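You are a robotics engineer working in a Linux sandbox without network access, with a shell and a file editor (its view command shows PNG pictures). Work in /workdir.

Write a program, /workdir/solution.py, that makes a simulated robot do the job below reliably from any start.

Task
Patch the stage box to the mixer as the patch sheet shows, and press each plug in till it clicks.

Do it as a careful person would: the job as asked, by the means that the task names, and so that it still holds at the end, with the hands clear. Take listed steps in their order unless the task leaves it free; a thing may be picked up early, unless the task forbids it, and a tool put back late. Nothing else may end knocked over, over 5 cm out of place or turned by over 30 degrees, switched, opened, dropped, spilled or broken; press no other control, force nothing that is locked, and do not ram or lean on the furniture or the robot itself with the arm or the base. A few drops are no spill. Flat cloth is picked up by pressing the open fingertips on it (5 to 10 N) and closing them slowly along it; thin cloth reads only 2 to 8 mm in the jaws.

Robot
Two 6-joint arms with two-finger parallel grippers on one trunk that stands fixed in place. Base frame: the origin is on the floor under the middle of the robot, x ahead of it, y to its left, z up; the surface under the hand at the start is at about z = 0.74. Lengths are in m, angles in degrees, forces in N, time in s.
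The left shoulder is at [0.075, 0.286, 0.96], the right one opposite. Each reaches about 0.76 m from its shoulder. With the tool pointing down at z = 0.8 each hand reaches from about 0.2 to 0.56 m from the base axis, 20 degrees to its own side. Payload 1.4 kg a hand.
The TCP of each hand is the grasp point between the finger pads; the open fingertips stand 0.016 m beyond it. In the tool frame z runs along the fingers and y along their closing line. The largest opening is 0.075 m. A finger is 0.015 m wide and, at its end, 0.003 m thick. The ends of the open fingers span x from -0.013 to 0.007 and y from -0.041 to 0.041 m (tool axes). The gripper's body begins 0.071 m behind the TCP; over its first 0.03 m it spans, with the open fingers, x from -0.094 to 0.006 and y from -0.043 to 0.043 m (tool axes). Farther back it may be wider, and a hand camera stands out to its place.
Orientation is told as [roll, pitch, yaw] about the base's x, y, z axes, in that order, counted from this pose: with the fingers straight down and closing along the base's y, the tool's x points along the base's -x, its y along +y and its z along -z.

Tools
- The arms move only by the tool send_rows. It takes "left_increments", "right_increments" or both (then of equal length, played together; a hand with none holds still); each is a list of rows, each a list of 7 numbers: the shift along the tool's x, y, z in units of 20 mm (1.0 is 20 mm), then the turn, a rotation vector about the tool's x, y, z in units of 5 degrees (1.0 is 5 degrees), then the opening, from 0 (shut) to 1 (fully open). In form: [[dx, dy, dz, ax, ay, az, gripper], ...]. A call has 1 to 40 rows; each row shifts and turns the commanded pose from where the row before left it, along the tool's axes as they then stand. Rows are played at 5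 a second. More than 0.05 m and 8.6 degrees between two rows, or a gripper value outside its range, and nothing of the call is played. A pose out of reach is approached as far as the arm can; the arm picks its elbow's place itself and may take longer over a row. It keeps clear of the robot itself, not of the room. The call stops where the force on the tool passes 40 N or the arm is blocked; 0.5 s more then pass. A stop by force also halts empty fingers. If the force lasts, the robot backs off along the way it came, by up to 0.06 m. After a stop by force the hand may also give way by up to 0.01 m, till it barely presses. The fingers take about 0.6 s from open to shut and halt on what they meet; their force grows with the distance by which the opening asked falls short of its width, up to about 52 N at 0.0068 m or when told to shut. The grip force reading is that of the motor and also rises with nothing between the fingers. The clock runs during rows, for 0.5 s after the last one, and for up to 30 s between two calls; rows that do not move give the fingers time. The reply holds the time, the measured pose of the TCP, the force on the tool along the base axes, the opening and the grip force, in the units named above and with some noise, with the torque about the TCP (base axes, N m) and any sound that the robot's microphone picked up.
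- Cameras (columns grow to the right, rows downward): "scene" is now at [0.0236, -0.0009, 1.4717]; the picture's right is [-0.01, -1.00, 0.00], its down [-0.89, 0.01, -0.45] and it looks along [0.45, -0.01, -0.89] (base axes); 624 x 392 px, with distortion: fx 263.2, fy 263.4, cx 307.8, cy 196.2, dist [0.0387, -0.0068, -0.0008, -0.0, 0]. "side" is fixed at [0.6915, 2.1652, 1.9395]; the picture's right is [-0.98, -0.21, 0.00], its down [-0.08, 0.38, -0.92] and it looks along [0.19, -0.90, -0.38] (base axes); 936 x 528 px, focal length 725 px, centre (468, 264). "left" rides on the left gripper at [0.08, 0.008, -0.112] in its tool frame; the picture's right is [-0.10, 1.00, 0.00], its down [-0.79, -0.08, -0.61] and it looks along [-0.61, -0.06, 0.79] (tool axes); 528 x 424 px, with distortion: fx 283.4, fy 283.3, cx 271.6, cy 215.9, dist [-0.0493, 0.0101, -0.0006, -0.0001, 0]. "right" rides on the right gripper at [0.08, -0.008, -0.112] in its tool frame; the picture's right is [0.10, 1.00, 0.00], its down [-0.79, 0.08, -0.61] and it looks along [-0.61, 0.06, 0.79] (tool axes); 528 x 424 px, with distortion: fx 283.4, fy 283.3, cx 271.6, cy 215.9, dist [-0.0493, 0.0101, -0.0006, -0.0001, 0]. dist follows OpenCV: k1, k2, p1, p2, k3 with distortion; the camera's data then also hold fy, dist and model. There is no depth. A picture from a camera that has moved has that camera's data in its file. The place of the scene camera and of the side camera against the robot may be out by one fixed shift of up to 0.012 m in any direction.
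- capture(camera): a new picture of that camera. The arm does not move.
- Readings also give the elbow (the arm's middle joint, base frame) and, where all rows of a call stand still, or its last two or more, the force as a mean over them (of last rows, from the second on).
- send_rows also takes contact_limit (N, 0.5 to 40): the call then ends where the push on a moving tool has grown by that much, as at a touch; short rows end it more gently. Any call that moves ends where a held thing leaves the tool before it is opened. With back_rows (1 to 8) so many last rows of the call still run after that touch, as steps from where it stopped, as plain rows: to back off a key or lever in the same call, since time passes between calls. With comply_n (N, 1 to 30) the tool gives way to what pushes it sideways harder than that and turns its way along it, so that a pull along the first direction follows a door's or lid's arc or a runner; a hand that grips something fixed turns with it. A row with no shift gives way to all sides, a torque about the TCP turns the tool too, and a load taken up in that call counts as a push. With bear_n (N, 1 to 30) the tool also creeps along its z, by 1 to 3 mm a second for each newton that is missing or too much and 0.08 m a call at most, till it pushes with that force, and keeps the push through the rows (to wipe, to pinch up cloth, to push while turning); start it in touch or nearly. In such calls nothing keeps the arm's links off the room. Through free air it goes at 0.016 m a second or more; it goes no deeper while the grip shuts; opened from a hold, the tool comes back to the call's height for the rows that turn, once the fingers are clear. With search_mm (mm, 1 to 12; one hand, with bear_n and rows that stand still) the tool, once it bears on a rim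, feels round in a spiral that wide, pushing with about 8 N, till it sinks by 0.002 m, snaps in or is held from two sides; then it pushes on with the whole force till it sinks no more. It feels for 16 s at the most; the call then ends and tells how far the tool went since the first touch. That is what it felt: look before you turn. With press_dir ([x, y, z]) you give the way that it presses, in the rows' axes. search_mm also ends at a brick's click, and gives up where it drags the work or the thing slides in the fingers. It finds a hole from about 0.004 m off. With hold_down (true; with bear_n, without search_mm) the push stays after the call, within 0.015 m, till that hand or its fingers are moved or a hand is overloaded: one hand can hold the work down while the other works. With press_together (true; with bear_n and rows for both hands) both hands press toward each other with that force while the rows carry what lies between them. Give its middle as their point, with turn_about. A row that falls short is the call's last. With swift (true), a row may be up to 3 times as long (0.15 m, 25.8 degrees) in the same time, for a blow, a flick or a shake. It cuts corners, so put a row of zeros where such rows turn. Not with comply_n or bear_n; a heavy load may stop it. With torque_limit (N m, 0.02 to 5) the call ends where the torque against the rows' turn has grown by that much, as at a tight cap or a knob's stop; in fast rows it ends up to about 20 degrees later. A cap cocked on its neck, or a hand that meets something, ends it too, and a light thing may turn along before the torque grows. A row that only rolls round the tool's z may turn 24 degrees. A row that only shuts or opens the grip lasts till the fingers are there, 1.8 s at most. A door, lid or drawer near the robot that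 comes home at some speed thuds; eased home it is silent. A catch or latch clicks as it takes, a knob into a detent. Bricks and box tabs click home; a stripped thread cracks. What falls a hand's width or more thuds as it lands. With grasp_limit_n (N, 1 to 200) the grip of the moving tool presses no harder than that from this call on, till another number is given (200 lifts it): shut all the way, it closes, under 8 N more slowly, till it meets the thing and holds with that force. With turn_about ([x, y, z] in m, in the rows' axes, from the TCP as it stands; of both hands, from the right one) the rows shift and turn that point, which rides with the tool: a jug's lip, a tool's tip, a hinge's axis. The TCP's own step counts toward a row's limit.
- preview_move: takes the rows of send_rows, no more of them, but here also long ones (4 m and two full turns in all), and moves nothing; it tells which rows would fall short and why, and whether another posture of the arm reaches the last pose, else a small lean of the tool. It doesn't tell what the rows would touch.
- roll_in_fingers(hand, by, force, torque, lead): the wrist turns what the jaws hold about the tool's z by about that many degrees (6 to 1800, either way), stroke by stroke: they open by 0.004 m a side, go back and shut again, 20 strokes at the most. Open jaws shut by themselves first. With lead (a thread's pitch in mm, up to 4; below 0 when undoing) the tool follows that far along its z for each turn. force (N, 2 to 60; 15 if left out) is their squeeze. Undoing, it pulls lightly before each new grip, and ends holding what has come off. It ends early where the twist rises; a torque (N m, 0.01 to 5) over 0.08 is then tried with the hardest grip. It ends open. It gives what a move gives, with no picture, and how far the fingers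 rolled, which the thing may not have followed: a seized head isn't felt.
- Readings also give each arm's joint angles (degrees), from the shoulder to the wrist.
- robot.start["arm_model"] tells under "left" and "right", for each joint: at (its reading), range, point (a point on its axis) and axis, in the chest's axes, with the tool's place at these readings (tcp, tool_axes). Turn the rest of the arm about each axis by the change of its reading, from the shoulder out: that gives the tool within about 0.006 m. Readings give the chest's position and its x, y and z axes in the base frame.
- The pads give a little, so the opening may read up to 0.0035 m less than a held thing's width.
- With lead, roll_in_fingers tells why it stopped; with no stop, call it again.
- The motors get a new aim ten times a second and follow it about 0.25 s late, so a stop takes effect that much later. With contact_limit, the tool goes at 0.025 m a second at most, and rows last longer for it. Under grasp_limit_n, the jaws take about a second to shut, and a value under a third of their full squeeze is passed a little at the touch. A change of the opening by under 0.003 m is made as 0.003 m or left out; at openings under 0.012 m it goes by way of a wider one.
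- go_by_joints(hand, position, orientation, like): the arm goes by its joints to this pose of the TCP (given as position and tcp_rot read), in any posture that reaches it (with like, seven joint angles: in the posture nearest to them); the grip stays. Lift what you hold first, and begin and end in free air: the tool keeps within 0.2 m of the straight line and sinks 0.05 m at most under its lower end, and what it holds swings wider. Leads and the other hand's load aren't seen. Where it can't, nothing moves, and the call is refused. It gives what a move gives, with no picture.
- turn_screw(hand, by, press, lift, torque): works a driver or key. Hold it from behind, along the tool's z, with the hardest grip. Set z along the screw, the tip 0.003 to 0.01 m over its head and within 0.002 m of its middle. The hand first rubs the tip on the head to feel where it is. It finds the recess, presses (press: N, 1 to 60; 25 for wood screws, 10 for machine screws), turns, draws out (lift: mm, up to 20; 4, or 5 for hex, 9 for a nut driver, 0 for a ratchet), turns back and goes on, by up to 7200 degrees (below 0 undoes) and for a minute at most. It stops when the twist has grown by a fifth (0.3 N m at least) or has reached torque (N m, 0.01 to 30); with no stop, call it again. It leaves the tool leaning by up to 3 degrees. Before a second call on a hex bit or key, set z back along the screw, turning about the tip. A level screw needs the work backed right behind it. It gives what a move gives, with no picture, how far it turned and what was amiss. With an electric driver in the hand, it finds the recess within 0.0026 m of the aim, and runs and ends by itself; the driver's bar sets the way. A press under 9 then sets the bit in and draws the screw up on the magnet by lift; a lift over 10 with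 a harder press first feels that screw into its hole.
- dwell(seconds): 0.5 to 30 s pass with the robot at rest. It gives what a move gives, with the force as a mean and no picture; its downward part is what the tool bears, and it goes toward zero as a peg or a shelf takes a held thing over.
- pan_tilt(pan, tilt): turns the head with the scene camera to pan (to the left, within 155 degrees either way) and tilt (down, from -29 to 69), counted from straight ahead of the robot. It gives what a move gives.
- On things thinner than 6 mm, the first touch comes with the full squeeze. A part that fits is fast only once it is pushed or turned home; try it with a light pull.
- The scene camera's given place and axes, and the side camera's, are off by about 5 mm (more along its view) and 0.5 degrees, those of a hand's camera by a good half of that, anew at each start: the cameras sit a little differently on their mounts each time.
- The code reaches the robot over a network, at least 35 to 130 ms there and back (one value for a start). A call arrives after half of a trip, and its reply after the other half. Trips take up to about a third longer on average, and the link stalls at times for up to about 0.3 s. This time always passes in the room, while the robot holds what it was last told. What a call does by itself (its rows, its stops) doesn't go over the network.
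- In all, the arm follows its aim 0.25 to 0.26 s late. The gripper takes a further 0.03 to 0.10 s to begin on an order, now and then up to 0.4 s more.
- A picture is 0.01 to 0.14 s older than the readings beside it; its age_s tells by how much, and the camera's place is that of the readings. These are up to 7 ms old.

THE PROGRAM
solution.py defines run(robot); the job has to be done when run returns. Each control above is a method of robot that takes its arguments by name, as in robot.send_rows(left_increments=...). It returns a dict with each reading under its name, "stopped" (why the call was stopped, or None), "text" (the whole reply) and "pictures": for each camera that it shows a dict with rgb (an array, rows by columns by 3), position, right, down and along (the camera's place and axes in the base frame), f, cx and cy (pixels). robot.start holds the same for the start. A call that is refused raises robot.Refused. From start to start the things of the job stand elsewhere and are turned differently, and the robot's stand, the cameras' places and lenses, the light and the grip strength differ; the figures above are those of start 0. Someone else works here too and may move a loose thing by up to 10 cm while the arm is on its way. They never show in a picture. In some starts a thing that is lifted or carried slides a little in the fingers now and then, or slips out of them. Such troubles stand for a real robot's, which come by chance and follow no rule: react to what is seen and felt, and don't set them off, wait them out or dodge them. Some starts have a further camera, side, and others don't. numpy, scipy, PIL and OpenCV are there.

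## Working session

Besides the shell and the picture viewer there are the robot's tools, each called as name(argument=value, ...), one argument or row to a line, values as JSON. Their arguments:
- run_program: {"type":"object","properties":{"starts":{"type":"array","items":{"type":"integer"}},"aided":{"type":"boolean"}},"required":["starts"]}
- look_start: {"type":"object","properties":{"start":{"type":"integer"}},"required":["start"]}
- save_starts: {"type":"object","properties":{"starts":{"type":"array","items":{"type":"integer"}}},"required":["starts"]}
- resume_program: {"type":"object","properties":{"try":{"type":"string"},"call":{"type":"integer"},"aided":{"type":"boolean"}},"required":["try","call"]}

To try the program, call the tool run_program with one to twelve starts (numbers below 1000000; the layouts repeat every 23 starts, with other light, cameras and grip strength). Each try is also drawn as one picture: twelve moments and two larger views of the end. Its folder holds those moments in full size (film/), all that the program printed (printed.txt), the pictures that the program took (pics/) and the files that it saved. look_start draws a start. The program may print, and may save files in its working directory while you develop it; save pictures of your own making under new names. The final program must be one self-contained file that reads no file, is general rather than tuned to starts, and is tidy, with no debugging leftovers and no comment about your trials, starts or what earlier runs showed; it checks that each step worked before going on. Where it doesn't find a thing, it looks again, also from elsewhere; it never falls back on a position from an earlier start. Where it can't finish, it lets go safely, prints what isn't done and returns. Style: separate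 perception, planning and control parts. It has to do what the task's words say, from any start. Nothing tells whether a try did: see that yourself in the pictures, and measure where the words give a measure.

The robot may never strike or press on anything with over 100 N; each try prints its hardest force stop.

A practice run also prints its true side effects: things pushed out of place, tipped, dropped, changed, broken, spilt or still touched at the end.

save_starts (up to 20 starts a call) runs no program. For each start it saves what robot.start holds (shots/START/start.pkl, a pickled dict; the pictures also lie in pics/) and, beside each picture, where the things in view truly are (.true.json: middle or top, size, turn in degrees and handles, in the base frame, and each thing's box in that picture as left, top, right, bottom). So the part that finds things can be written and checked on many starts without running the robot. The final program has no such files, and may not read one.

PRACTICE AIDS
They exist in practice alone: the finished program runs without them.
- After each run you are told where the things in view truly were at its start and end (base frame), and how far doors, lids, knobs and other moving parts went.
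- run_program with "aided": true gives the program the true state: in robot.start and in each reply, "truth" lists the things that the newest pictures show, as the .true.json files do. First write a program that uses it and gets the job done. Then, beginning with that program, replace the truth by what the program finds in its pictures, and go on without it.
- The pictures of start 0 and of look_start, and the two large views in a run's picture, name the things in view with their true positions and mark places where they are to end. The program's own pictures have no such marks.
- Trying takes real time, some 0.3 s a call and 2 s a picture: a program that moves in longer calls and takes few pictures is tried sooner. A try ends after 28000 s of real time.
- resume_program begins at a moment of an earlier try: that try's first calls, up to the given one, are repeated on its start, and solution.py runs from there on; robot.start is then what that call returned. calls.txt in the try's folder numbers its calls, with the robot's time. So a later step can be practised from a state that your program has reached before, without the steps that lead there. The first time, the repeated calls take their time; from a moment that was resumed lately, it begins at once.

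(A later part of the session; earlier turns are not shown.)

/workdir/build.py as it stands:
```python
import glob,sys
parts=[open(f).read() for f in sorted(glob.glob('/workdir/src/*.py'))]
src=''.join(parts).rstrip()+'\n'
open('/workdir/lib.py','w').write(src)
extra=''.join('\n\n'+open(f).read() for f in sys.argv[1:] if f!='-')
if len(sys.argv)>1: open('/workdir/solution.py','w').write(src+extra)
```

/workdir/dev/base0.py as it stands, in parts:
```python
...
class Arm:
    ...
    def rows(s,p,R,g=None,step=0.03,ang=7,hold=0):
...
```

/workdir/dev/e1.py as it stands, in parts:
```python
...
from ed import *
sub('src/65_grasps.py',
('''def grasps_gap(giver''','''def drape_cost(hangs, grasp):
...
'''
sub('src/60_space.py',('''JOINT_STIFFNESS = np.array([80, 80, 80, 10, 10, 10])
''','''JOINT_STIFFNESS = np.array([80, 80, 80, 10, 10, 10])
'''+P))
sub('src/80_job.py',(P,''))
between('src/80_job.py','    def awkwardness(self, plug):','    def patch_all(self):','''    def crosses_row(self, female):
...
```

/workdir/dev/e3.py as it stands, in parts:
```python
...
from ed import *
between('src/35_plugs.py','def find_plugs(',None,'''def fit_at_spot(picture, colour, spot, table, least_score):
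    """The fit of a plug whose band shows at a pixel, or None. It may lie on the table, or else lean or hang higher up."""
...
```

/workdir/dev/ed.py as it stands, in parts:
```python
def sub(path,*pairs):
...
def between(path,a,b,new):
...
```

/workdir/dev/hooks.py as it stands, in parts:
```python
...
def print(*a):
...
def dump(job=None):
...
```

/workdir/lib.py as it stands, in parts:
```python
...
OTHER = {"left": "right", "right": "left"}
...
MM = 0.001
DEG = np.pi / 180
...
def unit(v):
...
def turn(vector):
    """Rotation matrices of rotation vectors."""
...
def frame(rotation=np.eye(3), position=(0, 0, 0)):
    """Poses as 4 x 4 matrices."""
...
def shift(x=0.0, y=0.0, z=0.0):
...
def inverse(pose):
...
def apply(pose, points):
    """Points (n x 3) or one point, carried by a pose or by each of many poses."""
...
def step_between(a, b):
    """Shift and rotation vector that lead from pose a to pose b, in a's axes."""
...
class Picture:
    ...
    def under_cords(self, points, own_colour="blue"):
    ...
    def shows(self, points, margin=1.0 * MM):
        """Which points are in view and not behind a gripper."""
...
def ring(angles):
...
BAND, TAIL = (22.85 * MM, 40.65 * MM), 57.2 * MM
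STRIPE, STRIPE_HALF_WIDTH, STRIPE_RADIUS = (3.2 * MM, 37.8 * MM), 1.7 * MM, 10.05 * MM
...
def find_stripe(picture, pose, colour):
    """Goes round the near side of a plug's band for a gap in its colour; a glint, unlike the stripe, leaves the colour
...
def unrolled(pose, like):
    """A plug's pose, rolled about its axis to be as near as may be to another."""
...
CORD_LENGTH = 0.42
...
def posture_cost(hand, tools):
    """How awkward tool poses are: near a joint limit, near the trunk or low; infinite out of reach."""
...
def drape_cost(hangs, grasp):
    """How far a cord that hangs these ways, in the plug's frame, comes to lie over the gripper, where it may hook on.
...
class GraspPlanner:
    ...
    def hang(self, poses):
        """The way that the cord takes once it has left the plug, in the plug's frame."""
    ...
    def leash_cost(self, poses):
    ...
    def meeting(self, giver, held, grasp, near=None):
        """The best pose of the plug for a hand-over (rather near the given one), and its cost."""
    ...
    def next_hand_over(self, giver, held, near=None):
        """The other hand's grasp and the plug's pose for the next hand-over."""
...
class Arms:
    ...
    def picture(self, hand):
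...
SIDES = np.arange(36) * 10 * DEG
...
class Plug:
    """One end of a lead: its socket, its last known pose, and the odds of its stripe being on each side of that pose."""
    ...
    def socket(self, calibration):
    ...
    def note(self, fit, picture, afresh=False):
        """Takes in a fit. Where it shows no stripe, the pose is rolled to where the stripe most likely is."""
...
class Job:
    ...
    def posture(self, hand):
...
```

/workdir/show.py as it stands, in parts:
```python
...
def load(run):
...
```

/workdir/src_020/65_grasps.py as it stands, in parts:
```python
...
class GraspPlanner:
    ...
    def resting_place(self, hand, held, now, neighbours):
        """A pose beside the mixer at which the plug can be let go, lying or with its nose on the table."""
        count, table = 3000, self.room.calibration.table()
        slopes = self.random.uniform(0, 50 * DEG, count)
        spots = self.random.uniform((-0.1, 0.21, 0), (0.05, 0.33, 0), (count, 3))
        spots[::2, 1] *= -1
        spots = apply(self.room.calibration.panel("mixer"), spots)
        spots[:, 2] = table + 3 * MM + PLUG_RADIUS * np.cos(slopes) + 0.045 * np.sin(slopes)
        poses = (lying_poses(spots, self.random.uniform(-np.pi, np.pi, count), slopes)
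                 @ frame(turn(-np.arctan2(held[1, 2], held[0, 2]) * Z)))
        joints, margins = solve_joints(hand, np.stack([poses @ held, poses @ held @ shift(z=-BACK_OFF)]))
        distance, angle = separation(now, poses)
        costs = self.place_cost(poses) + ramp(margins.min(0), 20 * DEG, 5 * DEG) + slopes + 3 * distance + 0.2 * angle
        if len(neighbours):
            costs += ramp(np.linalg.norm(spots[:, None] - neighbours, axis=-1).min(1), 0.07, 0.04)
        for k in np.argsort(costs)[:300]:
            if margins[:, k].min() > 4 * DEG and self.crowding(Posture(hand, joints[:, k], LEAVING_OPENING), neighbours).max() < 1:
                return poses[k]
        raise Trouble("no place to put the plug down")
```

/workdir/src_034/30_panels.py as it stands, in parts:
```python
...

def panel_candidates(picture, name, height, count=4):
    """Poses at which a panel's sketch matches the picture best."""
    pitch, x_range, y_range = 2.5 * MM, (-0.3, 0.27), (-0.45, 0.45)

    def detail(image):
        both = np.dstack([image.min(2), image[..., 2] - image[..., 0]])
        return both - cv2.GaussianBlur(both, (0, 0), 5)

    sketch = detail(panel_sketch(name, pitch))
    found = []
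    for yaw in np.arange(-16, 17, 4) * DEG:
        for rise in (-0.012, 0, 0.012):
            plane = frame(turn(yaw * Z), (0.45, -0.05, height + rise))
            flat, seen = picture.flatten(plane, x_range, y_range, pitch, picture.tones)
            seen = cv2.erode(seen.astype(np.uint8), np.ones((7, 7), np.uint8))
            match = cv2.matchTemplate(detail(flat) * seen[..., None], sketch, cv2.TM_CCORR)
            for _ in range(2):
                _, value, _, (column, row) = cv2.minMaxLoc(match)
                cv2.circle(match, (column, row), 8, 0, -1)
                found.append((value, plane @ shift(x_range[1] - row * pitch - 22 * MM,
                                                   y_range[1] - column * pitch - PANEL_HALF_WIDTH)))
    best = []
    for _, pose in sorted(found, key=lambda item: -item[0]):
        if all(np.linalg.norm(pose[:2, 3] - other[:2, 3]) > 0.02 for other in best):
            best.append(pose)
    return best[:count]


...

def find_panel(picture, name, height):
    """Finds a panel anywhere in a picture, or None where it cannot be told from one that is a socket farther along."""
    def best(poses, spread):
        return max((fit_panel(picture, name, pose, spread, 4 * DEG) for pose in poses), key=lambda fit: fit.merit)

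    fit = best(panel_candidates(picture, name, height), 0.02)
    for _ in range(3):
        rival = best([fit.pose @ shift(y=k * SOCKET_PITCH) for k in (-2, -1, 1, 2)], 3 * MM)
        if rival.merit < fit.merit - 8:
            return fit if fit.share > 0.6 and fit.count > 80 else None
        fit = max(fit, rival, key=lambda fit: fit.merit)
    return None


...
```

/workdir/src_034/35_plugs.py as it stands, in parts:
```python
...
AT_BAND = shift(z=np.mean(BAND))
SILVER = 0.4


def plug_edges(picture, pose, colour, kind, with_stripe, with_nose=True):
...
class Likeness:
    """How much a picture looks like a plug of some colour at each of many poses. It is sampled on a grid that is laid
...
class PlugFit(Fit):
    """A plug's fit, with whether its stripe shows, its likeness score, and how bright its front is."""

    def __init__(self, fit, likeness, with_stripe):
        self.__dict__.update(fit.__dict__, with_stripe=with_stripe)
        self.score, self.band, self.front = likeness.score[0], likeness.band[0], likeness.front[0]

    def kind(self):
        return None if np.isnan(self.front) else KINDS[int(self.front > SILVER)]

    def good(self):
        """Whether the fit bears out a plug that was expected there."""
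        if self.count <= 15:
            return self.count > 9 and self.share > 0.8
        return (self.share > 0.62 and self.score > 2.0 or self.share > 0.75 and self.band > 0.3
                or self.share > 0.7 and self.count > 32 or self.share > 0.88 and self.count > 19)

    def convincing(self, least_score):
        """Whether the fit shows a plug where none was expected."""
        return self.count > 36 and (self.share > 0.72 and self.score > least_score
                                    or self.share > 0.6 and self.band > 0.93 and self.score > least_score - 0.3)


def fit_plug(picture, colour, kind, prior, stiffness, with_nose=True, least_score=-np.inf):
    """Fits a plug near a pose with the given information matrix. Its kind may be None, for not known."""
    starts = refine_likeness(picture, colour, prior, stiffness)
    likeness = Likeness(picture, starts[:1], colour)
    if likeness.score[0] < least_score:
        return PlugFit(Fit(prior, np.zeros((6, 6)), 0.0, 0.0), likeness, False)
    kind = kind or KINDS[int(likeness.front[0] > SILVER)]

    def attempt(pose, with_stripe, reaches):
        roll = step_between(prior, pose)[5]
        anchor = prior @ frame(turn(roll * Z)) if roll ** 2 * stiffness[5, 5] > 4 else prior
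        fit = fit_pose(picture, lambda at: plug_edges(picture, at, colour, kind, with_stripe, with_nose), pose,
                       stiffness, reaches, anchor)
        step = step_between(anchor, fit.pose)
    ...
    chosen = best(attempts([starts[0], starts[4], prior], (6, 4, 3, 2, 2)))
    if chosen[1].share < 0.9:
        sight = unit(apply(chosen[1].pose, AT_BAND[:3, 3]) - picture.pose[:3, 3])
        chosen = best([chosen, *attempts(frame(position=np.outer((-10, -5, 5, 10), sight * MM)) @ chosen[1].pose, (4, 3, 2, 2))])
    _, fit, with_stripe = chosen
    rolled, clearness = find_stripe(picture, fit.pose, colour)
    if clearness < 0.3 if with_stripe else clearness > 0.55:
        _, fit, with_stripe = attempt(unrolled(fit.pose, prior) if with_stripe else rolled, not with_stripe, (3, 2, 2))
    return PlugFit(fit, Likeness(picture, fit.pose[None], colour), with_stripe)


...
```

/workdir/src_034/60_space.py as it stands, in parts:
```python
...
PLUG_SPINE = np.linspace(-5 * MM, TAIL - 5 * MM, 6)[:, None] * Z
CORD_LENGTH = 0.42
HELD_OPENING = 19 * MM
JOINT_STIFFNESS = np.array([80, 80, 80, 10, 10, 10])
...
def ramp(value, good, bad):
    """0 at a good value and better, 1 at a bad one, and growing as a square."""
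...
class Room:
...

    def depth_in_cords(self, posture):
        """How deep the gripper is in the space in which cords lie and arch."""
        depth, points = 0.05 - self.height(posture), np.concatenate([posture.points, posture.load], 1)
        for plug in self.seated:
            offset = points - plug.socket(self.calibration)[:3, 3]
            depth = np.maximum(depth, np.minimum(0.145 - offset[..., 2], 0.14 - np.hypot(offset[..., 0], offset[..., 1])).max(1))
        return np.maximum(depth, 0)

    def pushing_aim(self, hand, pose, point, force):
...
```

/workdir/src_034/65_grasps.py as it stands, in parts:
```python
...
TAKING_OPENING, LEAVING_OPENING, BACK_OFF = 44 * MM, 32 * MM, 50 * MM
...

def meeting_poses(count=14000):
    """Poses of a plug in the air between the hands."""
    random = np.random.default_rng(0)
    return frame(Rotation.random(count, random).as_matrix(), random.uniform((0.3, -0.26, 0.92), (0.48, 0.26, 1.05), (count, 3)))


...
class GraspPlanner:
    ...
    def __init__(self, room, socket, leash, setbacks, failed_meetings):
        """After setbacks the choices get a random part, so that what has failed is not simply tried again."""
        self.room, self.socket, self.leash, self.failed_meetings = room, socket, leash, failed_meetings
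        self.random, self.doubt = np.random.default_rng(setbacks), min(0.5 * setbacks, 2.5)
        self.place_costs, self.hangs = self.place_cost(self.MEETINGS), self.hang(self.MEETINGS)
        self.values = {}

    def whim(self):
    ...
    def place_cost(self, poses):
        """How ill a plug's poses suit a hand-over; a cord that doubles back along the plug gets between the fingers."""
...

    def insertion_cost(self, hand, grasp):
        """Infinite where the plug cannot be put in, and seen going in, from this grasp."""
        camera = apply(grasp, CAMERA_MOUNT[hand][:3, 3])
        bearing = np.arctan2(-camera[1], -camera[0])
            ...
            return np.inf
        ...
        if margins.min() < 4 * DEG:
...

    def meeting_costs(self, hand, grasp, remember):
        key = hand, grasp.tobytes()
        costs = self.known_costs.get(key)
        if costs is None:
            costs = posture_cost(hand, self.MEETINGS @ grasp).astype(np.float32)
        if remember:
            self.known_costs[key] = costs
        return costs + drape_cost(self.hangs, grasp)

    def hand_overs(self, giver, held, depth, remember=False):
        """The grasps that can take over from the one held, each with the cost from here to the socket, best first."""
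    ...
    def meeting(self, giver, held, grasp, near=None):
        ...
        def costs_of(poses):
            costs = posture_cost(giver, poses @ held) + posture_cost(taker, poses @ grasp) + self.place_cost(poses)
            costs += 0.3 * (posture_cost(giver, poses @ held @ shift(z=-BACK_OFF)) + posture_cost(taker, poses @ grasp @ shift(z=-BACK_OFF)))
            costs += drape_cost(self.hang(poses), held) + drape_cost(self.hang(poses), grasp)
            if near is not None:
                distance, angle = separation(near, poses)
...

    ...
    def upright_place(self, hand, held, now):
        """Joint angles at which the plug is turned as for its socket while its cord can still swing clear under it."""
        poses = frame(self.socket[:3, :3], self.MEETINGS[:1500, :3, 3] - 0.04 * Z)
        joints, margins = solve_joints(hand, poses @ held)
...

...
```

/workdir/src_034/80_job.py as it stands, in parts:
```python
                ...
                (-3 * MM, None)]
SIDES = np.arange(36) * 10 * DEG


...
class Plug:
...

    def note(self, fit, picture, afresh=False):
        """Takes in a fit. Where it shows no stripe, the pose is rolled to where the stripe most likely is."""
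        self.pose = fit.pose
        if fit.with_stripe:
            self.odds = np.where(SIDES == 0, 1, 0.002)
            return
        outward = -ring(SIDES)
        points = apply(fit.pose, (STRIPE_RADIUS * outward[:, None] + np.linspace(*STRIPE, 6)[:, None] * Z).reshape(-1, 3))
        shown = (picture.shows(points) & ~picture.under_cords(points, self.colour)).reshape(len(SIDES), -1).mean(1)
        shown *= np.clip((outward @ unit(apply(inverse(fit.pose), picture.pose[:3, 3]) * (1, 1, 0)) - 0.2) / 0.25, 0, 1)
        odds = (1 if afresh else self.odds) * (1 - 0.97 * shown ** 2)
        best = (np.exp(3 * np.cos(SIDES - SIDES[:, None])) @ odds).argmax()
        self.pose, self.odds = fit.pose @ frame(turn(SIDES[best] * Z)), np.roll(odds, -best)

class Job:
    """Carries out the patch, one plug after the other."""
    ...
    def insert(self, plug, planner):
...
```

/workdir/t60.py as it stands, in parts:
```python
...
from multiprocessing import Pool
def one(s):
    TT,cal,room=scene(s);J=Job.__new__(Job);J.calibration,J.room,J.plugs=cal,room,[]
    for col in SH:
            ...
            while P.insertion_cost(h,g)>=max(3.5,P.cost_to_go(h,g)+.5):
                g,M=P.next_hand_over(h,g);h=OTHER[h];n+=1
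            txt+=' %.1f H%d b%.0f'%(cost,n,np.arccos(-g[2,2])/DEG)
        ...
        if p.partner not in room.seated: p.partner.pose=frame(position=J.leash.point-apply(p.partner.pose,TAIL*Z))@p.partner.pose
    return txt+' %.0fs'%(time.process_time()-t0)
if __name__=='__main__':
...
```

```bash
cd /workdir && cat show.py | head -40; cat > t67.py <<'E'
"""chains of plug fits with the true stripe roll traced back from the end"""
from show import *
from multiprocessing import Pool
import re
class F: pass
def one(d):
    L,pic,_=load(d[5:]);chains={};done=[]
    bad=[('BAD' in l) for l in open(d+'/log.txt') if re.match(r' *pic\d+ \w+ fit ',l)]
    it=iter(bad)
    for f in L['fits']:
        if f[0]!='plug': continue
        key=f[3],f[4]
        if f[7] is not None and next(it): continue
        if f[7] is None:
            if key in chains and len(chains[key])>3: done.append(chains[key])
            chains[key]=[]
        chains.setdefault(key,[]).append(f)
    done+=[c for c in chains.values() if len(c)>3];out=[]
    for c in done:
        P=Plug(c[0][3],c[0][4],'A' if c[0][4]=='female' else '1');rows=[];acc=0
        for f in c:
            p=pic(f[1]);p.pose=f[2];fit=F();fit.pose,fit.with_stripe=f[5],f[6]
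            if f[8] is not None and abs(f[8][0,0]-(0.7*MM)**-2)<1: continue
            jump=0 if f[7] is None else step_between(unrolled(f[5],f[7]),f[5])[5]
            P.note(fit,p,afresh=f[7] is None)
            acc+=jump;at=acc;acc+=step_between(f[5],P.pose)[5]
            e=unit(apply(inverse(f[5]),p.pose[:3,3])-0.03*Z)
            outward=-ring(SIDES)
            points=apply(fit.pose,(STRIPE_RADIUS*outward[:,None]+np.linspace(*STRIPE,6)[:,None]*Z).reshape(-1,3))
            shown=(p.shows(points)&~p.under_cords(points,P.colour)).reshape(len(SIDES),-1).mean(1)
            rolled,clear=find_stripe(p,f[5],f[3])
            rows.append(dict(run=d[5:],n=f[1],col=f[3],kind=f[4],st=f[6],at=at,old=acc,clear=clear,bear=np.arctan2(-e[1],-e[0])/DEG,el=np.arccos(abs(e[2]))/DEG,shown=shown,e=e,dist=np.linalg.norm(p.pose[:3,3]-f[5][:3,3])))
        out.append(rows)
    return out
if __name__=='__main__':
    R=sum(Pool(2).map(one,sorted(glob.glob('runs/03[24]_*'))),[]);pickle.dump(R,open('/tmp/ch.pkl','wb'));print(len(R))
E
python3 build.py && time python3 t67.py
```

```text
"""python3 show.py RUN pics... [-s scale] [-c cols] [-z (crop round the fit)] [-r raw]"""
from lib import *
import pickle,sys,glob,json
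from mont import mont
def load(run):
    d=glob.glob(f'runs/{int(run):03d}_start*')[0] if str(run).isdigit() else glob.glob(f'runs/{run}*')[0]
    L=pickle.load(open(d+'/log.pkl','rb'))
    files=sorted((f for f in glob.glob(d+'/pics/*.png') if not f.split('/')[-1].startswith('000')),key=lambda f:int(f.split('/')[-1].split('_')[0]))
    files=[f for f in files if f.endswith(('left.png','right.png'))]
    def pic(n):
        f=files[n-1];j=json.load(open(f[:-4]+'.json'));m=L['pics'][n]
        p=Picture(dict(rgb=cv2.imread(f)[...,::-1],f=m['focal'][0],fy=m['focal'][1],cx=m['centre'][0],cy=m['centre'][1],dist=m['distortion'],right=X,down=Y,along=Z,position=np.zeros(3)))
        p.pose,p.grippers,p.hand,p.read,p.n=m['pose'],m['grippers'],m['hand'],m['read'],n;p.tool=p.grippers[0][1]
        return p
    return L,pic,d
def dots(im,px,sc,col):
    for q in px: cv2.circle(im,tuple(int(round(x)) for x in np.clip((q+.5)*sc-.5,-50,5000)),1,col,-1)
if __name__=='__main__':
    a=sys.argv[2:];opt=lambda k,d:float(a.pop(a.index(k)+1)) if k in a else d
    sc=opt('-s',1.5);cols=int(opt('-c',2));zoom='-z' in a;raw='-r' in a
    ns=[]
    for x in a:
        if x[0]!='-': ns+=list(range(int(x.split(':')[0]),int(x.split(':')[-1])+1))
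    L,pic,d=load(sys.argv[1]);ims=[]
    for n in ns:
        p=pic(n);im=cv2.resize(np.ascontiguousarray(p.rgb[...,::-1]),None,fx=sc,fy=sc,interpolation=cv2.INTER_CUBIC);c=np.array([264,150])
        for f in L['fits']:
            if f[1]!=n: continue
            p.pose=f[2]
            if f[0]=='plug':
                if not raw: dots(im,p.project(apply(f[5],plug_edges(p,f[5],f[3],f[4],f[6])[:,:3])),sc,(255,0,255))
                if f[7] is not None:
                    c=p.project(apply(f[7],20*MM*Z))
                    if not raw: dots(im,p.project(apply(f[7],np.linspace(-.011,.057,8)[:,None]*Z)),sc,(0,255,255))
            elif not raw: dots(im,p.project(apply(f[4],PANEL_EDGES[f[3]][:,:3])),sc,(0,255,0))
        if zoom:
            x,y=(np.clip(c,(110,110),(418,314))*sc).astype(int);r=int(110*sc);im=im[y-r:y+r,x-r:x+r]
        ims.append(im)
    mont(ims,cols,'v/a.png',1,[f'{n} {L["pics"][n]["hand"]}' for n in ns])
254
real	1m4.096s
user	1m55.904s
sys	0m4.663s
```

```bash
cd /workdir && cat > t68.py <<'E'
from lib import *
import pickle
R=pickle.load(open('/tmp/ch.pkl','rb'))
w=lambda a:(a+np.pi)%(2*np.pi)-np.pi
C=[c for c in R if len(c)>8 and sum(r['st'] for r in c[-5:])>=4];print(len(C))
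S=[]
for c in C:
    t=np.median([r['at'] for r in c[-5:] if r['st']])
    for r in c:
        r['true']=t;r['err']=abs(w(r['at']-t))/DEG
        if r['st']: S.append(r)
print(len(S))
for r in S:
    if r['err']>35: print(r['run'],r['n'],r['col'],r['kind'],'err%.0f c%.2f b%.0f el%.0f d%.2f sh%.2f'%(r['err'],r['clear'],r['bear'],r['el'],r['dist'],r['shown'][0]))
def strong(r): return abs(r['bear'])<52 and r['clear']>0.7 and r['el']>30
for name,f in (('strong',strong),('weak',lambda r:not strong(r))):
    s=[r for r in S if f(r)];print(name,len(s),sum(r['err']>35 for r in s))
E
python3 t68.py
```

```text
242
3435
032_start77 230 green male err54 c0.60 b38 el78 d0.17 sh0.67
032_start78 113 red male err67 c0.53 b-72 el22 d0.18 sh0.33
032_start78 177 red female err81 c1.00 b-51 el45 d0.30 sh0.17
032_start78 149 blue male err82 c0.45 b6 el29 d0.14 sh1.00
034_start67 44 blue female err150 c0.51 b-60 el57 d0.21 sh1.00
034_start70 23 green female err123 c0.52 b-57 el60 d0.19 sh0.33
034_start74 116 red male err150 c0.44 b24 el28 d0.18 sh1.00
034_start74 121 red male err174 c0.38 b-75 el55 d0.21 sh0.67
034_start75 135 orange male err128 c0.32 b-56 el61 d0.20 sh0.67
034_start75 136 orange male err126 c0.40 b-57 el60 d0.16 sh0.67
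034_start75 137 orange male err120 c0.49 b-51 el76 d0.15 sh0.83
034_start75 138 orange male err120 c1.00 b-51 el76 d0.15 sh0.83
034_start80 164 green male err125 c0.83 b-58 el64 d0.17 sh1.00
034_start85 180 green male err175 c0.59 b-77 el63 d0.13 sh0.67
034_start85 182 green male err104 c0.63 b-80 el41 d0.21 sh0.83
strong 2947 2
weak 488 13
```

```bash
cd /workdir && cat >> t68.py <<'E'
for lo,hi in ((0,.5),(.5,.7),(.7,.9),(.9,1.1)):
    print(lo,[(len(s),sum(r['err']>35 for r in s)) for s in ([r for r in S if lo<=r['clear']<hi and a<=abs(r['bear'])<b] for a,b in ((0,45),(45,60),(60,70),(70,180)))])
def sim(LR,floor=0.002,show=False):
    bad=0;n=0
    for c in C:
        odds=np.ones(36);acc=c[0]['at'];e=[]
        for r in c:
            odds=np.roll(odds,-round((r['at']-acc)/SIDES[1]));acc=r['at']
            shown=r['shown']*np.clip((-ring(SIDES)@unit(r['e']*(1,1,0))-0.2)/0.25,0,1)
            odds=odds*(1-0.97*shown**2+r['st']*LR(r)*np.exp(15*(np.cos(SIDES)-1)))
            best=(np.exp(3*np.cos(SIDES-SIDES[:,None]))@odds).argmax()
            if r['st'] and np.cos(SIDES[best])>.8: best=0
            acc+=SIDES[best];odds=np.maximum(np.roll(odds,-best)/odds.max(),floor)
            new,old=abs(w(acc-r['true']))/DEG,abs(w(r['old']-r['true']))/DEG
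            bad+=new>45;n+=old>45
            if abs(new-old)>30: e.append('%d:%.0f>%.0f'%(r['n'],old,new))
        if e and show: print(c[0]['run'],c[0]['col'],c[0]['kind'],*e)
    return n,bad
print(sim(lambda r:1e4 if strong(r) else 10,show=True))
def lr(r): return 10**(4*np.clip((r['clear']-.3)/.6,0,1)*np.clip((np.cos(r['bear']*DEG)*np.sin(r['el']*DEG)-.15)/.55,0,1)*r['shown'][0]**.5)
print(sim(lr,show=True))
print(sim(lambda r:3*lr(r)),sim(lambda r:.3*lr(r)))
E
python3 t68.py | tail -n +20; python3 show.py 034_start75 133:140 -z -r -s 1.5 -c 4
```

```text
0 [(9, np.int64(2)), (4, np.int64(3)), (0, 0), (1, np.int64(1))]
0.5 [(94, np.int64(1)), (7, np.int64(2)), (3, np.int64(0)), (6, np.int64(3))]
0.7 [(1010, np.int64(0)), (82, np.int64(1)), (21, np.int64(0)), (11, np.int64(0))]
0.9 [(1937, np.int64(0)), (143, np.int64(2)), (92, np.int64(0)), (15, np.int64(0))]
032_start59 red male 113:10>40
032_start77 green male 230:54>4 231:46>6 232:90>10
034_start67 blue female 41:109>9 42:124>14 44:150>0
034_start70 green female 23:123>3
034_start74 red male 116:150>10 117:139>81 118:133>77 119:136>74 120:145>75 121:174>74 122:170>70 123:170>70 126:141>51 127:135>45 128:145>45
034_start75 orange male 135:128>62 136:126>64 137:120>60
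034_start80 green male 164:125>5
034_start85 green male 180:175>5 181:167>7 182:104>6 183:97>3 184:88>2
(np.int64(142), np.int64(126))
032_start59 red male 113:10>40
032_start77 green male 230:54>4 231:46>6 232:90>10
032_start78 red female 177:81>1
032_start78 blue male 151:11>49
034_start67 blue female 41:109>9 42:124>14 44:150>0
034_start70 green female 23:123>3
034_start74 red male 116:150>10 117:139>81 118:133>77 119:136>74 120:145>75 121:174>74 122:170>70 123:170>70 126:141>51 127:135>45 128:145>45
034_start75 orange male 135:128>62 136:126>64 137:120>60
034_start85 green male 180:175>5 181:167>7 182:104>6 183:97>3 184:88>2
(np.int64(142), np.int64(127))
(np.int64(142), np.int64(126)) (np.int64(142), np.int64(126))
```

View /workdir/v/a.png

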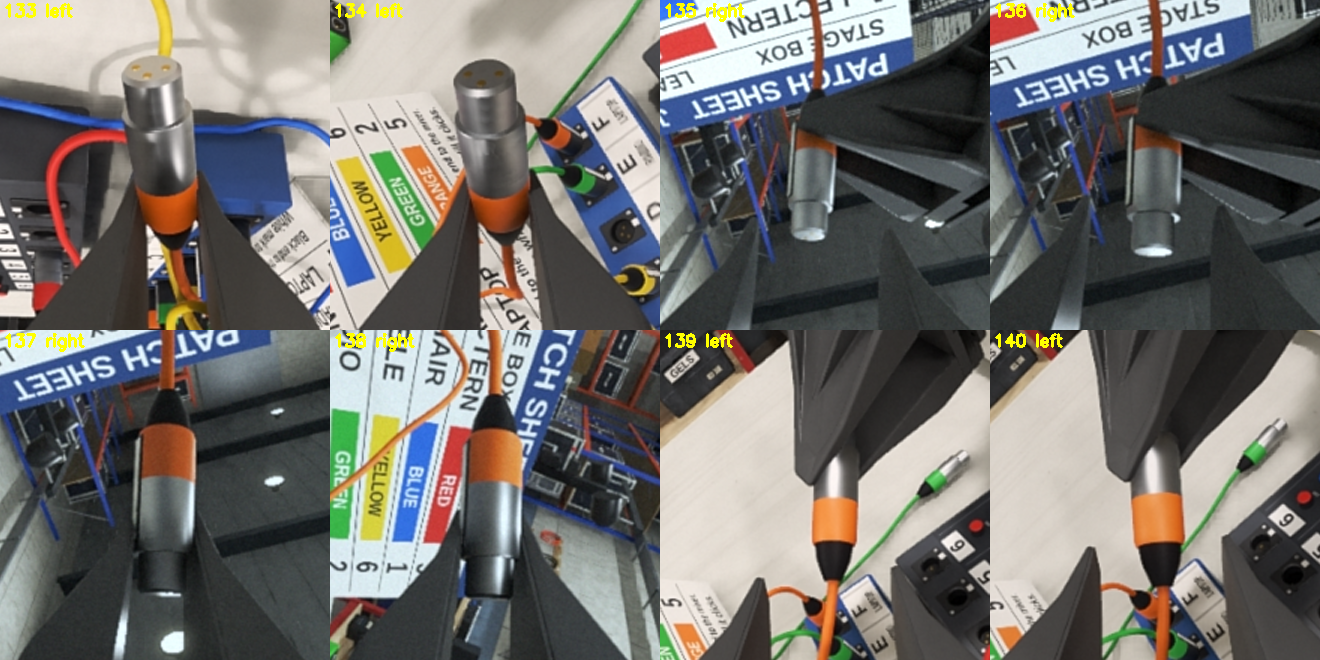

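```bash
cd /workdir && cat >> t68.py <<'E'
print(sim(lambda r:1e4 if r['clear']>.7 and -r['e'][0]>.55 else 10,show=True))
E
python3 t68.py | tail -12; cat > /tmp/e.py <<'E'
import sys;sys.path.insert(0,'dev')
from ed import *
sub('src/35_plugs.py',
('''    """A plug's fit, with whether its stripe shows, its likeness score, and how bright its front is."""

    def __init__(self, fit, likeness, with_stripe):
        self.__dict__.update(fit.__dict__, with_stripe=with_stripe)
''','''    """A plug's fit, with whether and how clearly its stripe shows, its likeness score, and how bright its front is."""

    def __init__(self, fit, likeness, with_stripe=False, clearness=0.0):
        self.__dict__.update(fit.__dict__, with_stripe=with_stripe, clearness=clearness)
'''),
('np.zeros((6, 6)), 0.0, 0.0), likeness, False)','np.zeros((6, 6)), 0.0, 0.0), likeness)'),
('''    return PlugFit(fit, Likeness(picture, fit.pose[None], colour), with_stripe)
''','''    return PlugFit(fit, Likeness(picture, fit.pose[None], colour), with_stripe, clearness)


def stripe_evidence(picture, fit, colour):
    """How well the picture agrees with the stripe being on each side of a fitted plug. A stripe that is faint or seen at
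    a slant may be a glint."""
    outward, eye = -ring(SIDES), unit(apply(inverse(fit.pose @ AT_BAND), picture.pose[:3, 3]))
    points = apply(fit.pose, (STRIPE_RADIUS * outward[:, None] + np.linspace(*STRIPE, 6)[:, None] * Z).reshape(-1, 3))
    shown = (picture.shows(points) & ~picture.under_cords(points, colour)).reshape(len(SIDES), -1).mean(1)
    shown *= np.clip((outward @ unit(eye * (1, 1, 0)) - 0.2) / 0.25, 0, 1)
    weight = fit.with_stripe * (1e4 if fit.clearness > 0.7 and outward[0] @ eye > 0.55 else 10)
    return 1 - 0.97 * shown ** 2 + weight * np.exp(15 * (np.cos(SIDES) - 1))
'''),
('SILVER = 0.4\n','SILVER = 0.4\nSIDES = np.arange(36) * 10 * DEG\n'))
sub('src/80_job.py',('SIDES = np.arange(36) * 10 * DEG\n',''))
between('src/80_job.py','    def note(self, fit, picture, afresh=False):','class Job:','''    def note(self, fit, picture, afresh=False):
        """Takes in a fit, rolled to where the stripe most likely is after all that has been seen of it."""
        odds = stripe_evidence(picture, fit, self.colour)
        if not afresh:
            odds *= np.roll(self.odds, round(step_between(fit.pose, unrolled(fit.pose, self.pose))[5] / SIDES[1]))
        best = (np.exp(3 * np.cos(SIDES - SIDES[:, None])) @ odds).argmax()
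        if fit.with_stripe and np.cos(SIDES[best]) > 0.8:
            best = 0
        self.pose, self.odds = fit.pose @ frame(turn(SIDES[best] * Z)), np.maximum(np.roll(odds, -best) / odds.max(), 0.002)


''')
E
cat dev/ed.py; python3 /tmp/e.py; sed -n 38,56p src/80_job.py
```

```text
(np.int64(142), np.int64(127))
(np.int64(142), np.int64(126)) (np.int64(142), np.int64(126))
032_start59 red male 113:10>40
032_start77 green male 230:54>4 231:46>6 232:90>10
032_start78 red female 177:81>1
034_start67 blue female 41:109>9 42:124>14 44:150>0
034_start70 green female 23:123>3
034_start74 red male 116:150>10 117:139>81 118:133>77 119:136>74 120:145>75 121:174>74 122:170>70 123:170>70 126:141>51 127:135>45 128:145>45
034_start75 orange male 135:128>62 136:126>64 137:120>60
034_start80 green male 164:125>5
034_start85 green male 180:175>5 181:167>7 182:104>6 183:97>3 184:88>2
(np.int64(142), np.int64(125))

def sub(path,*pairs):
    s=open(path).read()
    for a,b in pairs:
        assert s.count(a)==1,(path,a,s.count(a))
        s=s.replace(a,b)
    open(path,'w').write(s)
def between(path,a,b,new):
    s=open(path).read();i=s.index(a);j=s.index(b,i) if b else len(s)
    open(path,'w').write(s[:i]+new+s[j:])
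        near = self.pose is not None and np.linalg.norm(fit.pose[:3, 3] - self.pose[:3, 3]) < 0.015
        return max(looks, -1.5) - 0.7 * near + 2 * (1 - fit.share)

    def note(self, fit, picture, afresh=False):
        """Takes in a fit, rolled to where the stripe most likely is after all that has been seen of it."""
        odds = stripe_evidence(picture, fit, self.colour)
        if not afresh:
            odds *= np.roll(self.odds, round(step_between(fit.pose, unrolled(fit.pose, self.pose))[5] / SIDES[1]))
        best = (np.exp(3 * np.cos(SIDES - SIDES[:, None])) @ odds).argmax()
        if fit.with_stripe and np.cos(SIDES[best]) > 0.8:
            best = 0
        self.pose, self.odds = fit.pose @ frame(turn(SIDES[best] * Z)), np.maximum(np.roll(odds, -best) / odds.max(), 0.002)


class Job:
    """Carries out the patch, one plug after the other."""

    def __init__(self, robot):
        self.calibration = Calibration()
```

```bash
cd /workdir && python3 - <<'E'
s=open('t60.py').read()
s=s.replace("g,M=P.next_hand_over(h,g);h=OTHER[h];n+=1","g0=g;g,M=P.next_hand_over(h,g);h=OTHER[h];n+=1;A.append((max(arch(room,M@g0),arch(room,M@g)),P.meeting(OTHER[h],g0,g,M)[1],float(posture_cost(h,M@g)+posture_cost(OTHER[h],M@g0)),P.leash_cost(M[None])[0],drape_cost(P.hang(M[None]),g)[0]+drape_cost(P.hang(M[None]),g0)[0],M[2,3]))")
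s=s.replace("def one(s):\n","""def arch(room,T):
    pts=apply(T,np.array([(0,0,0),(.09,0,-.11),(-.09,0,-.08)]))
    return max([0]+[(CORD_LENGTH-.02-sum(np.linalg.norm(pts-apply(e.socket(room.calibration),TAIL*Z),axis=1) for e in (p,p.partner))).max()/2 for p in room.seated if p.partner in room.seated])
def one(s):
    A=[]
""")
s=s.replace("return txt+' %.0fs'%(time.process_time()-t0)","return txt+' %.0fs'%(time.process_time()-t0)+'\\n     arch %s; last5 arch,cost,post,leash,drape,z %s'%((np.array(A)[:,0]*1000).round().astype(int),np.array(A)[-5:].mean(0).round(2))")
open('t60.py','w').write(s)
E
python3 build.py; python3 t60.py 0 3 7 12 15 16
```

```text
278 56
 0 x0.39 | bF 2.2 H1 b32 | gF 4.4 H2 b45 | oFL[-4 23]t-0.5 r119 v1 5.1 H1 b45 | oM 1.8 H1 b32 | yFL[-6 28]t-0.3 r97 v1 5.2 H2 b45 | rFL[ -6 -25]t-0.5 r83 v1 2.5 H1 b32 | rM 1.7 H1 b32 | yM 2.0 H1 b32 | gM 3.5 H2 b45 | bM 2.6 H1 b32 29s
     arch [ 0  0  0  0  0  0  0 70  0 25  0 61 43]; last5 arch,cost,post,leash,drape,z [0.03 0.44 0.03 0.14 0.   0.98]
 3 x0.46 | bF 2.0 H1 b45 | gF 3.4 H2 b45 | oFL[-6 25]t-0.3 r80 v1 2.8 H1 b45 | oM 1.6 H1 b45 | yFL[-12  28]t-0.3 r80 v1 2.8 H1 b32 | rFL[ -4 -25]t-0.2 r82 v1 3.9 H1 b45 | rM 1.6 H1 b45 | yM 2.0 H1 b32 | gM 1.9 H1 b32 | bM 2.2 H1 b32 27s
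     arch [ 0  0  0  0  0  0 51  0 39 41 23]; last5 arch,cost,post,leash,drape,z [0.03 0.35 0.   0.12 0.   0.95]
 7 x0.45 | bF 2.0 H1 b45 | gF 3.8 H2 b45 | oFL[-8 25]t-0.3 r89 v1 2.0 H1 b32 | oM 1.6 H1 b32 | yFL[-12  26]t-0.2 r110 v1 5.5 H1 b45 | rFL[-10 -23]t-0.3 r81 v1 3.4 H1 b45 | rM 1.8 H1 b45 | yM 1.9 H1 b32 | gM 2.7 H1 b45 | bM 2.7 H1 b32 21s
     arch [ 0  0  0  0  0  0 40  0 28 36 20]; last5 arch,cost,post,leash,drape,z [0.02 0.4  0.01 0.12 0.01 0.95]
12 x0.39 | bF 1.9 H1 b32 | gF 4.0 H2 b45 | oFL[-2 25]t-0.3 r88 v1 1.9 H1 b32 | oM 1.7 H1 b32 | yFL[-6 29]t-0.3 r122 v1 3.9 H1 b19 | rFL[ -6 -25]t-0.3 r72 v1 2.8 H1 b45 | rM 2.2 H1 b32 | yM 1.9 H1 b32 | gM 3.5 H2 b45 | bM 3.6 H2 b45 24s
     arch [ 0  0  0  0  0  0 41  0 34 40 45  0 13]; last5 arch,cost,post,leash,drape,z [0.03 0.49 0.05 0.13 0.01 1.01]
15 x0.38 | bF 2.0 H1 b45 | gF 4.3 H2 b45 | oFL[-4 25]t-0.4 r84 v1 5.4 H2 b45 | oM 2.1 H1 b32 | yFL[-6 28]t-0.4 r106 v1 2.3 H1 b32 | rFL[ -4 -25]t-0.3 r84 v1 2.0 H1 b32 | rM 2.2 H1 b32 | yM 2.5 H1 b32 | gM 3.5 H2 b32 | bM 2.3 H1 b32 25s
     arch [ 0  0  0  0  0  0  6 57 12 42  0 23 37]; last5 arch,cost,post,leash,drape,z [0.02 0.42 0.01 0.16 0.01 0.99]
16 x0.34 | bF 2.6 H1 b45 | gF 2.9 H1 b32 | oFL[-2 25]t-0.3 r86 v1 4.0 H2 b45 | oM 2.5 H1 b32 | yFL[-2 28]t-0.3 r73 v1 3.3 H1 b32 | rFL[ -2 -23]t-0.2 r78 v1 5.2 H2 b45 | rM 2.6 H1 b19 | yM 2.9 H1 b19 | gM 4.6 H1 b19 | bM 4.6 H2 b19 29s
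     arch [ 0  0  0  0  0 25 37 14 45 48 40  9  0]; last5 arch,cost,post,leash,drape,z [0.03 0.52 0.04 0.21 0.01 1.  ]
```

```bash
cd /workdir && cat > /tmp/e.py <<'E'
import sys;sys.path.insert(0,'dev')
from ed import *
sub('src/60_space.py',
('''CORD_LENGTH = 0.42
''','''GRIPPER_HOOKS = np.array([(0, 0, 0), (0.09, 0, -0.11), (-0.09, 0, -0.08)])
CORD_LENGTH = 0.42
'''),
('''    def depth_in_cords(self, posture):
        """How deep the gripper is in the space in which cords lie and arch."""
''','''    def depth_in_arches(self, tools):
        """How deep a gripper at each of some poses is in the space that the cord of a patched lead can reach."""
        points, depth = apply(tools, GRIPPER_HOOKS), 0.0
        for plug in self.seated:
            if plug.kind == "male" and plug.partner in self.seated:
                way = sum(np.linalg.norm(points - apply(end.socket(self.calibration), TAIL * Z), axis=-1) for end in (plug, plug.partner))
                depth = np.maximum(depth, (CORD_LENGTH - 0.02 - way.min(1)) / 2)
        return depth

    def depth_in_cords(self, posture):
        """How deep the gripper is in the space in which cords lie and arch."""
'''),
('        return np.maximum(depth, 0)\n','        return np.maximum(depth, 0.3 * self.depth_in_arches(posture.tool))\n'))
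sub('src/65_grasps.py',
('def meeting_poses(count=14000):','def meeting_poses(count=20000):'),
('(0.48, 0.26, 1.05)','(0.48, 0.26, 1.11)'),
('        self.values = {}\n','        self.values, self.grasp_costs = {}, {}\n'),
('''        key = hand, grasp.tobytes()
        costs = self.known_costs.get(key)
        if costs is None:
            costs = posture_cost(hand, self.MEETINGS @ grasp).astype(np.float32)
        if remember:
            self.known_costs[key] = costs
        return costs + drape_cost(self.hangs, grasp)
''','''        key = hand, grasp.tobytes()
        if key not in self.grasp_costs:
            tools = self.MEETINGS @ grasp
            costs = self.known_costs[key] if key in self.known_costs else posture_cost(hand, tools).astype(np.float32)
            if remember:
                self.known_costs[key] = costs
            self.grasp_costs[key] = costs + drape_cost(self.hangs, grasp) + self.arch_cost(tools)
        return self.grasp_costs[key]
'''),
('''    def insertion_cost(self, hand, grasp):
''','''    def arch_cost(self, tools):
        return ramp(self.room.depth_in_arches(tools), 0, 0.07)

    def insertion_cost(self, hand, grasp):
'''),
('''            costs = posture_cost(giver, poses @ held) + posture_cost(taker, poses @ grasp) + self.place_cost(poses)
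            costs += 0.3 * (posture_cost(giver, poses @ held @ shift(z=-BACK_OFF)) + posture_cost(taker, poses @ grasp @ shift(z=-BACK_OFF)))
            costs += drape_cost(self.hang(poses), held) + drape_cost(self.hang(poses), grasp)
''','''            costs = self.place_cost(poses)
            for hand, hold in ((giver, held), (taker, grasp)):
                tools = poses @ hold
                costs += posture_cost(hand, tools) + 0.3 * posture_cost(hand, tools @ shift(z=-BACK_OFF))
                costs += drape_cost(self.hang(poses), hold) + self.arch_cost(tools)
'''),
('self.MEETINGS[:1500, :3, 3]','self.MEETINGS[:2000, :3, 3]'))
E
python3 /tmp/e.py; python3 build.py; python3 t60.py 0 3 7 12 15 16
```

```text
278 56
 0 x0.39 | bF 2.1 H1 b32 | gF 4.2 H2 b45 | oFL[-4 23]t-0.5 r119 v1 5.1 H1 b45 | oM 1.8 H1 b32 | yFL[-6 28]t-0.3 r97 v1 5.1 H2 b45 | rFL[ -6 -25]t-0.3 r70 v1 2.8 H1 b45 | rM 1.6 H1 b32 | yM 2.1 H1 b32 | gM 3.8 H2 b45 | bM 2.8 H1 b32 36s
     arch [ 0  0  0  0  0  0  0 27  0  4  0  0  0]; last5 arch,cost,post,leash,drape,z [0.   0.46 0.01 0.21 0.01 1.01]
 3 x0.46 | bF 1.9 H1 b45 | gF 3.3 H2 b45 | oFL[-6 25]t-0.3 r80 v1 2.6 H1 b45 | oM 1.6 H1 b45 | yFL[-12  28]t-0.2 r80 v1 3.0 H1 b45 | rFL[ -4 -25]t-0.2 r82 v1 3.9 H1 b45 | rM 1.5 H1 b32 | yM 2.0 H1 b32 | gM 2.0 H1 b32 | bM 2.3 H1 b32 35s
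     arch [ 0  0  0  0  0  0 15  0  2  4  1]; last5 arch,cost,post,leash,drape,z [0.   0.41 0.01 0.19 0.02 0.97]
 7 x0.45 | bF 2.0 H1 b45 | gF 3.7 H2 b45 | oFL[-8 25]t-0.3 r89 v1 2.0 H1 b32 | oM 1.8 H1 b32 | yFL[-12  26]t-0.2 r110 v1 5.4 H1 b19 | rFL[-10 -23]t-0.3 r81 v1 3.6 H1 b45 | rM 1.8 H1 b45 | yM 2.1 H1 b32 | gM 3.0 H1 b45 | bM 2.8 H1 b32 32s
     arch [ 0  0  0  0  0  0 14  0  2  8  5]; last5 arch,cost,post,leash,drape,z [0.01 0.44 0.02 0.16 0.01 0.95]
12 x0.39 | bF 1.9 H1 b32 | gF 3.8 H2 b45 | oFL[-2 25]t-0.3 r88 v1 1.9 H1 b32 | oM 1.7 H1 b32 | yFL[-6 29]t-0.3 r122 v1 3.7 H1 b19 | rFL[ -6 -25]t-0.3 r72 v1 2.9 H1 b45 | rM 2.3 H1 b32 | yM 2.1 H1 b32 | gM 3.9 H2 b45 | bM 3.9 H2 b45 33s
     arch [ 0  0  0  0  0  0 28  0  0  0  3  0  0]; last5 arch,cost,post,leash,drape,z [0.   0.51 0.03 0.16 0.02 1.04]
15 x0.38 | bF 1.9 H1 b45 | gF 4.6 H2 b45 | oFL[-4 25]t-0.2 r79 v1 3.5 H1 b19 | oM 2.0 H1 b45 | yFL[-6 28]t-0.4 r106 v1 2.4 H1 b32 | rFL[ -4 -25]t-0.3 r88 v1 2.7 H1 b45 | rM 2.2 H1 b32 | yM 2.5 H1 b32 | gM 3.8 H2 b32 | bM 2.3 H1 b32 38s
     arch [ 0  0  0  0  0  0 15  1  0  0  0  0]; last5 arch,cost,post,leash,drape,z [0.   0.42 0.01 0.15 0.   1.02]
16 x0.34 | bF 2.6 H1 b45 | gF 2.7 H1 b32 | oFL[-2 25]t-0.3 r126 v1 4.1 H2 b45 | oM 2.4 H1 b32 | yFL[-2 28]t-0.3 r73 v1 3.2 H1 b32 | rFL[ -2 -23]t-0.2 r78 v1 5.4 H2 b45 | rM 2.7 H1 b19 | yM 3.1 H1 b19 | gM 4.8 H1 b19 | bM 4.7 H2 b19 41s
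     arch [0 0 0 0 0 0 2 3 4 0 0 0 0]; last5 arch,cost,post,leash,drape,z [0.   0.6  0.08 0.2  0.01 1.04]
```

```bash
cd /workdir && cat > /tmp/e.py <<'E'
import sys;sys.path.insert(0,'dev')
from ed import *
sub('src/30_panels.py',
('''def panel_candidates(picture, name, height, count=4):
    """Poses at which a panel's sketch matches the picture best."""
''','''def panel_candidates(picture, name, height, swing, count=4):
    """Poses, turned by up to `swing` either way, at which a panel's sketch matches the picture best."""
'''),
('    for yaw in np.arange(-16, 17, 4) * DEG:\n','    for yaw in np.arange(-swing, swing + DEG, 4 * DEG):\n'),
('def find_panel(picture, name, height):','def find_panel(picture, name, height, swing=16 * DEG):'),
('panel_candidates(picture, name, height), 0.02)','panel_candidates(picture, name, height, swing), 0.02)'))
E
python3 /tmp/e.py; python3 build.py; grep -n "add_sight\|find_panel_again" runs/03[24]_*/log.txt | awk -F'pic' '{split($2,a," "); if (a[1]>16 || $0 ~ /again/) print}' | cut -c1-150 | head -60
```

```text
runs/032_start62/log.txt:141:  > find_panel_again ('mixer',) call204 t278 cpu40
runs/032_start62/log.txt:142:   add_sight pic44 left mixer s1.00 [336.   55.1 793.2] 
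runs/032_start62/log.txt:144:  > find_panel_again ('stage box',) call207 t284 cpu40
runs/032_start62/log.txt:145:   add_sight pic45 left stage box s0.99 [443.2  55.  791.8] 
runs/032_start62/log.txt:927:  > find_panel_again ('stage box',) call1508 t2073 cpu304
runs/032_start62/log.txt:928:   add_sight pic289 left stage box s0.93 [442.8  54.5 792.4] 
runs/032_start63/log.txt:555:  > find_panel_again ('stage box',) call773 t951 cpu79
runs/032_start63/log.txt:556:   add_sight pic135 right stage box s0.97 [502.4 -15.3 791.6] 
runs/032_start64/log.txt:47:  > find_panel_again ('stage box',) call93 t148 cpu26
runs/032_start64/log.txt:48:   add_sight pic21 right stage box s1.00 [ 512.2 -121.9  794.8] 
runs/032_start64/log.txt:706:  > find_panel_again ('stage box',) call1188 t1440 cpu103
runs/032_start64/log.txt:707:   add_sight pic182 right stage box s0.97 [ 506.3 -125.9  794.8] NEW PLACE
runs/032_start73/log.txt:83: > find_panel_again ('stage box',) call176 t266 cpu35
runs/032_start73/log.txt:84:  add_sight pic32 right stage box s0.92 [ 484.  -119.7  792.2] NEW PLACE
runs/032_start73/log.txt:799: > find_panel_again ('mixer',) call1057 t1345 cpu94
runs/032_start73/log.txt:800:  add_sight pic169 right mixer s0.95 [ 389.1 -121.7  792.8] NEW PLACE
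runs/032_start83/log.txt:223:  > find_panel_again ('stage box',) call333 t432 cpu48
runs/032_start83/log.txt:224:   add_sight pic60 right stage box s0.99 [566.6 -14.1 793.8] 
runs/034_start67/log.txt:268:  > find_panel_again ('stage box',) call529 t654 cpu64
runs/034_start67/log.txt:269:   add_sight pic73 right stage box s0.98 [551.  -63.9 795.2] 
runs/034_start68/log.txt:116:  > find_panel_again ('mixer',) call185 t252 cpu35
runs/034_start68/log.txt:117:   add_sight pic35 right mixer s1.00 [405.3  -5.6 794.1] 
runs/034_start68/log.txt:119:  > find_panel_again ('stage box',) call190 t264 cpu36
runs/034_start68/log.txt:120:   add_sight pic36 left stage box s1.00 [503.1   5.8 788.1] NEW PLACE
runs/034_start80/log.txt:239:  > find_panel_again ('stage box',) call418 t514 cpu55
runs/034_start80/log.txt:240:   add_sight pic65 right stage box s0.98 [568.1 -61.7 792.2] 
runs/034_start85/log.txt:112:  > find_panel_again ('stage box',) call177 t260 cpu42
runs/034_start85/log.txt:113:   add_sight pic36 left stage box s0.99 [444.1  54.7 792.3] 
runs/034_start85/log.txt:846: > find_panel_again ('stage box',) call1659 t2055 cpu149
runs/034_start85/log.txt:847:  add_sight pic207 right stage box s0.69 [630.1  88.6 752.5] NEW PLACE
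runs/034_start85/log.txt:867: > find_panel_again ('stage box',) call1677 t2096 cpu153
runs/034_start85/log.txt:868:  add_sight pic212 left stage box s0.69 [602.1 123.6 779.4] NEW PLACE
```

```bash
cd /workdir && cat > t69.py <<'E'
from show import *
import time
for run,ns in (('034_start85',range(201,223)),('034_start68',[36]),('032_start64',[21,182]),('032_start73',[32]),('032_start62',[289])):
    L,pic,d=load(run)
    for n in ns:
        p=pic(n);t=time.time();f=find_panel(p,'stage box',0.792,48*DEG)
        print(run,n,p.hand,'%.1fs'%(time.time()-t),f and 's%.2f n%.0f %s yaw%.0f tilt%.1f'%(f.share,f.count,(f.pose[:3,3]*1000).round(),np.arctan2(f.pose[1,0],f.pose[0,0])/DEG,np.arccos(f.pose[2,2])/DEG))
E
python3 t69.py
```

```text
034_start85 201 left 0.9s s0.91 n156 [ 412. -112.  796.] yaw-26 tilt0.3
034_start85 202 right 0.9s s0.94 n95 [ 411. -112.  796.] yaw-27 tilt0.6
034_start85 203 left 0.8s s0.90 n163 [ 413. -112.  793.] yaw-27 tilt0.3
034_start85 204 left 0.9s s0.93 n148 [ 413. -111.  792.] yaw-27 tilt0.2
034_start85 205 left 0.9s s0.95 n193 [ 411. -112.  792.] yaw-27 tilt0.0
034_start85 206 left 0.9s s0.96 n207 [ 413. -111.  793.] yaw-27 tilt0.3
034_start85 207 right 0.8s s0.80 n90 [ 412. -115.  792.] yaw-27 tilt0.5
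034_start85 208 right 0.9s None
034_start85 209 left 0.9s None
034_start85 210 right 0.9s None
034_start85 211 left 0.9s s0.82 n152 [671.  12. 810.] yaw4 tilt24.1
034_start85 212 left 0.9s s0.70 n138 [602. 124. 779.] yaw4 tilt16.2
034_start85 213 right 0.9s None
034_start85 214 right 0.9s s0.92 n102 [ 412. -115.  794.] yaw-27 tilt0.2
034_start85 215 right 0.9s s0.94 n124 [ 413. -115.  792.] yaw-27 tilt0.6
034_start85 216 right 0.9s s0.96 n163 [ 412. -112.  793.] yaw-27 tilt0.8
034_start85 217 left 0.9s None
034_start85 218 right 0.8s s0.98 n182 [ 412. -112.  794.] yaw-26 tilt1.1
034_start85 219 left 0.8s None
034_start85 220 right 0.8s s0.62 n126 [597.  89. 790.] yaw5 tilt2.2
034_start85 221 right 0.9s None
034_start85 222 right 0.9s None
034_start68 36 left 0.9s s1.00 n256 [503.   6. 788.] yaw2 tilt0.4
032_start64 21 right 0.9s s1.00 n246 [ 512. -122.  795.] yaw-4 tilt0.3
032_start64 182 right 0.9s s0.97 n217 [ 506. -126.  795.] yaw-4 tilt0.1
032_start73 32 right 0.9s s0.92 n207 [ 484. -120.  792.] yaw-6 tilt0.5
032_start62 289 left 0.9s s0.93 n183 [443.  55. 792.] yaw1 tilt0.3
```

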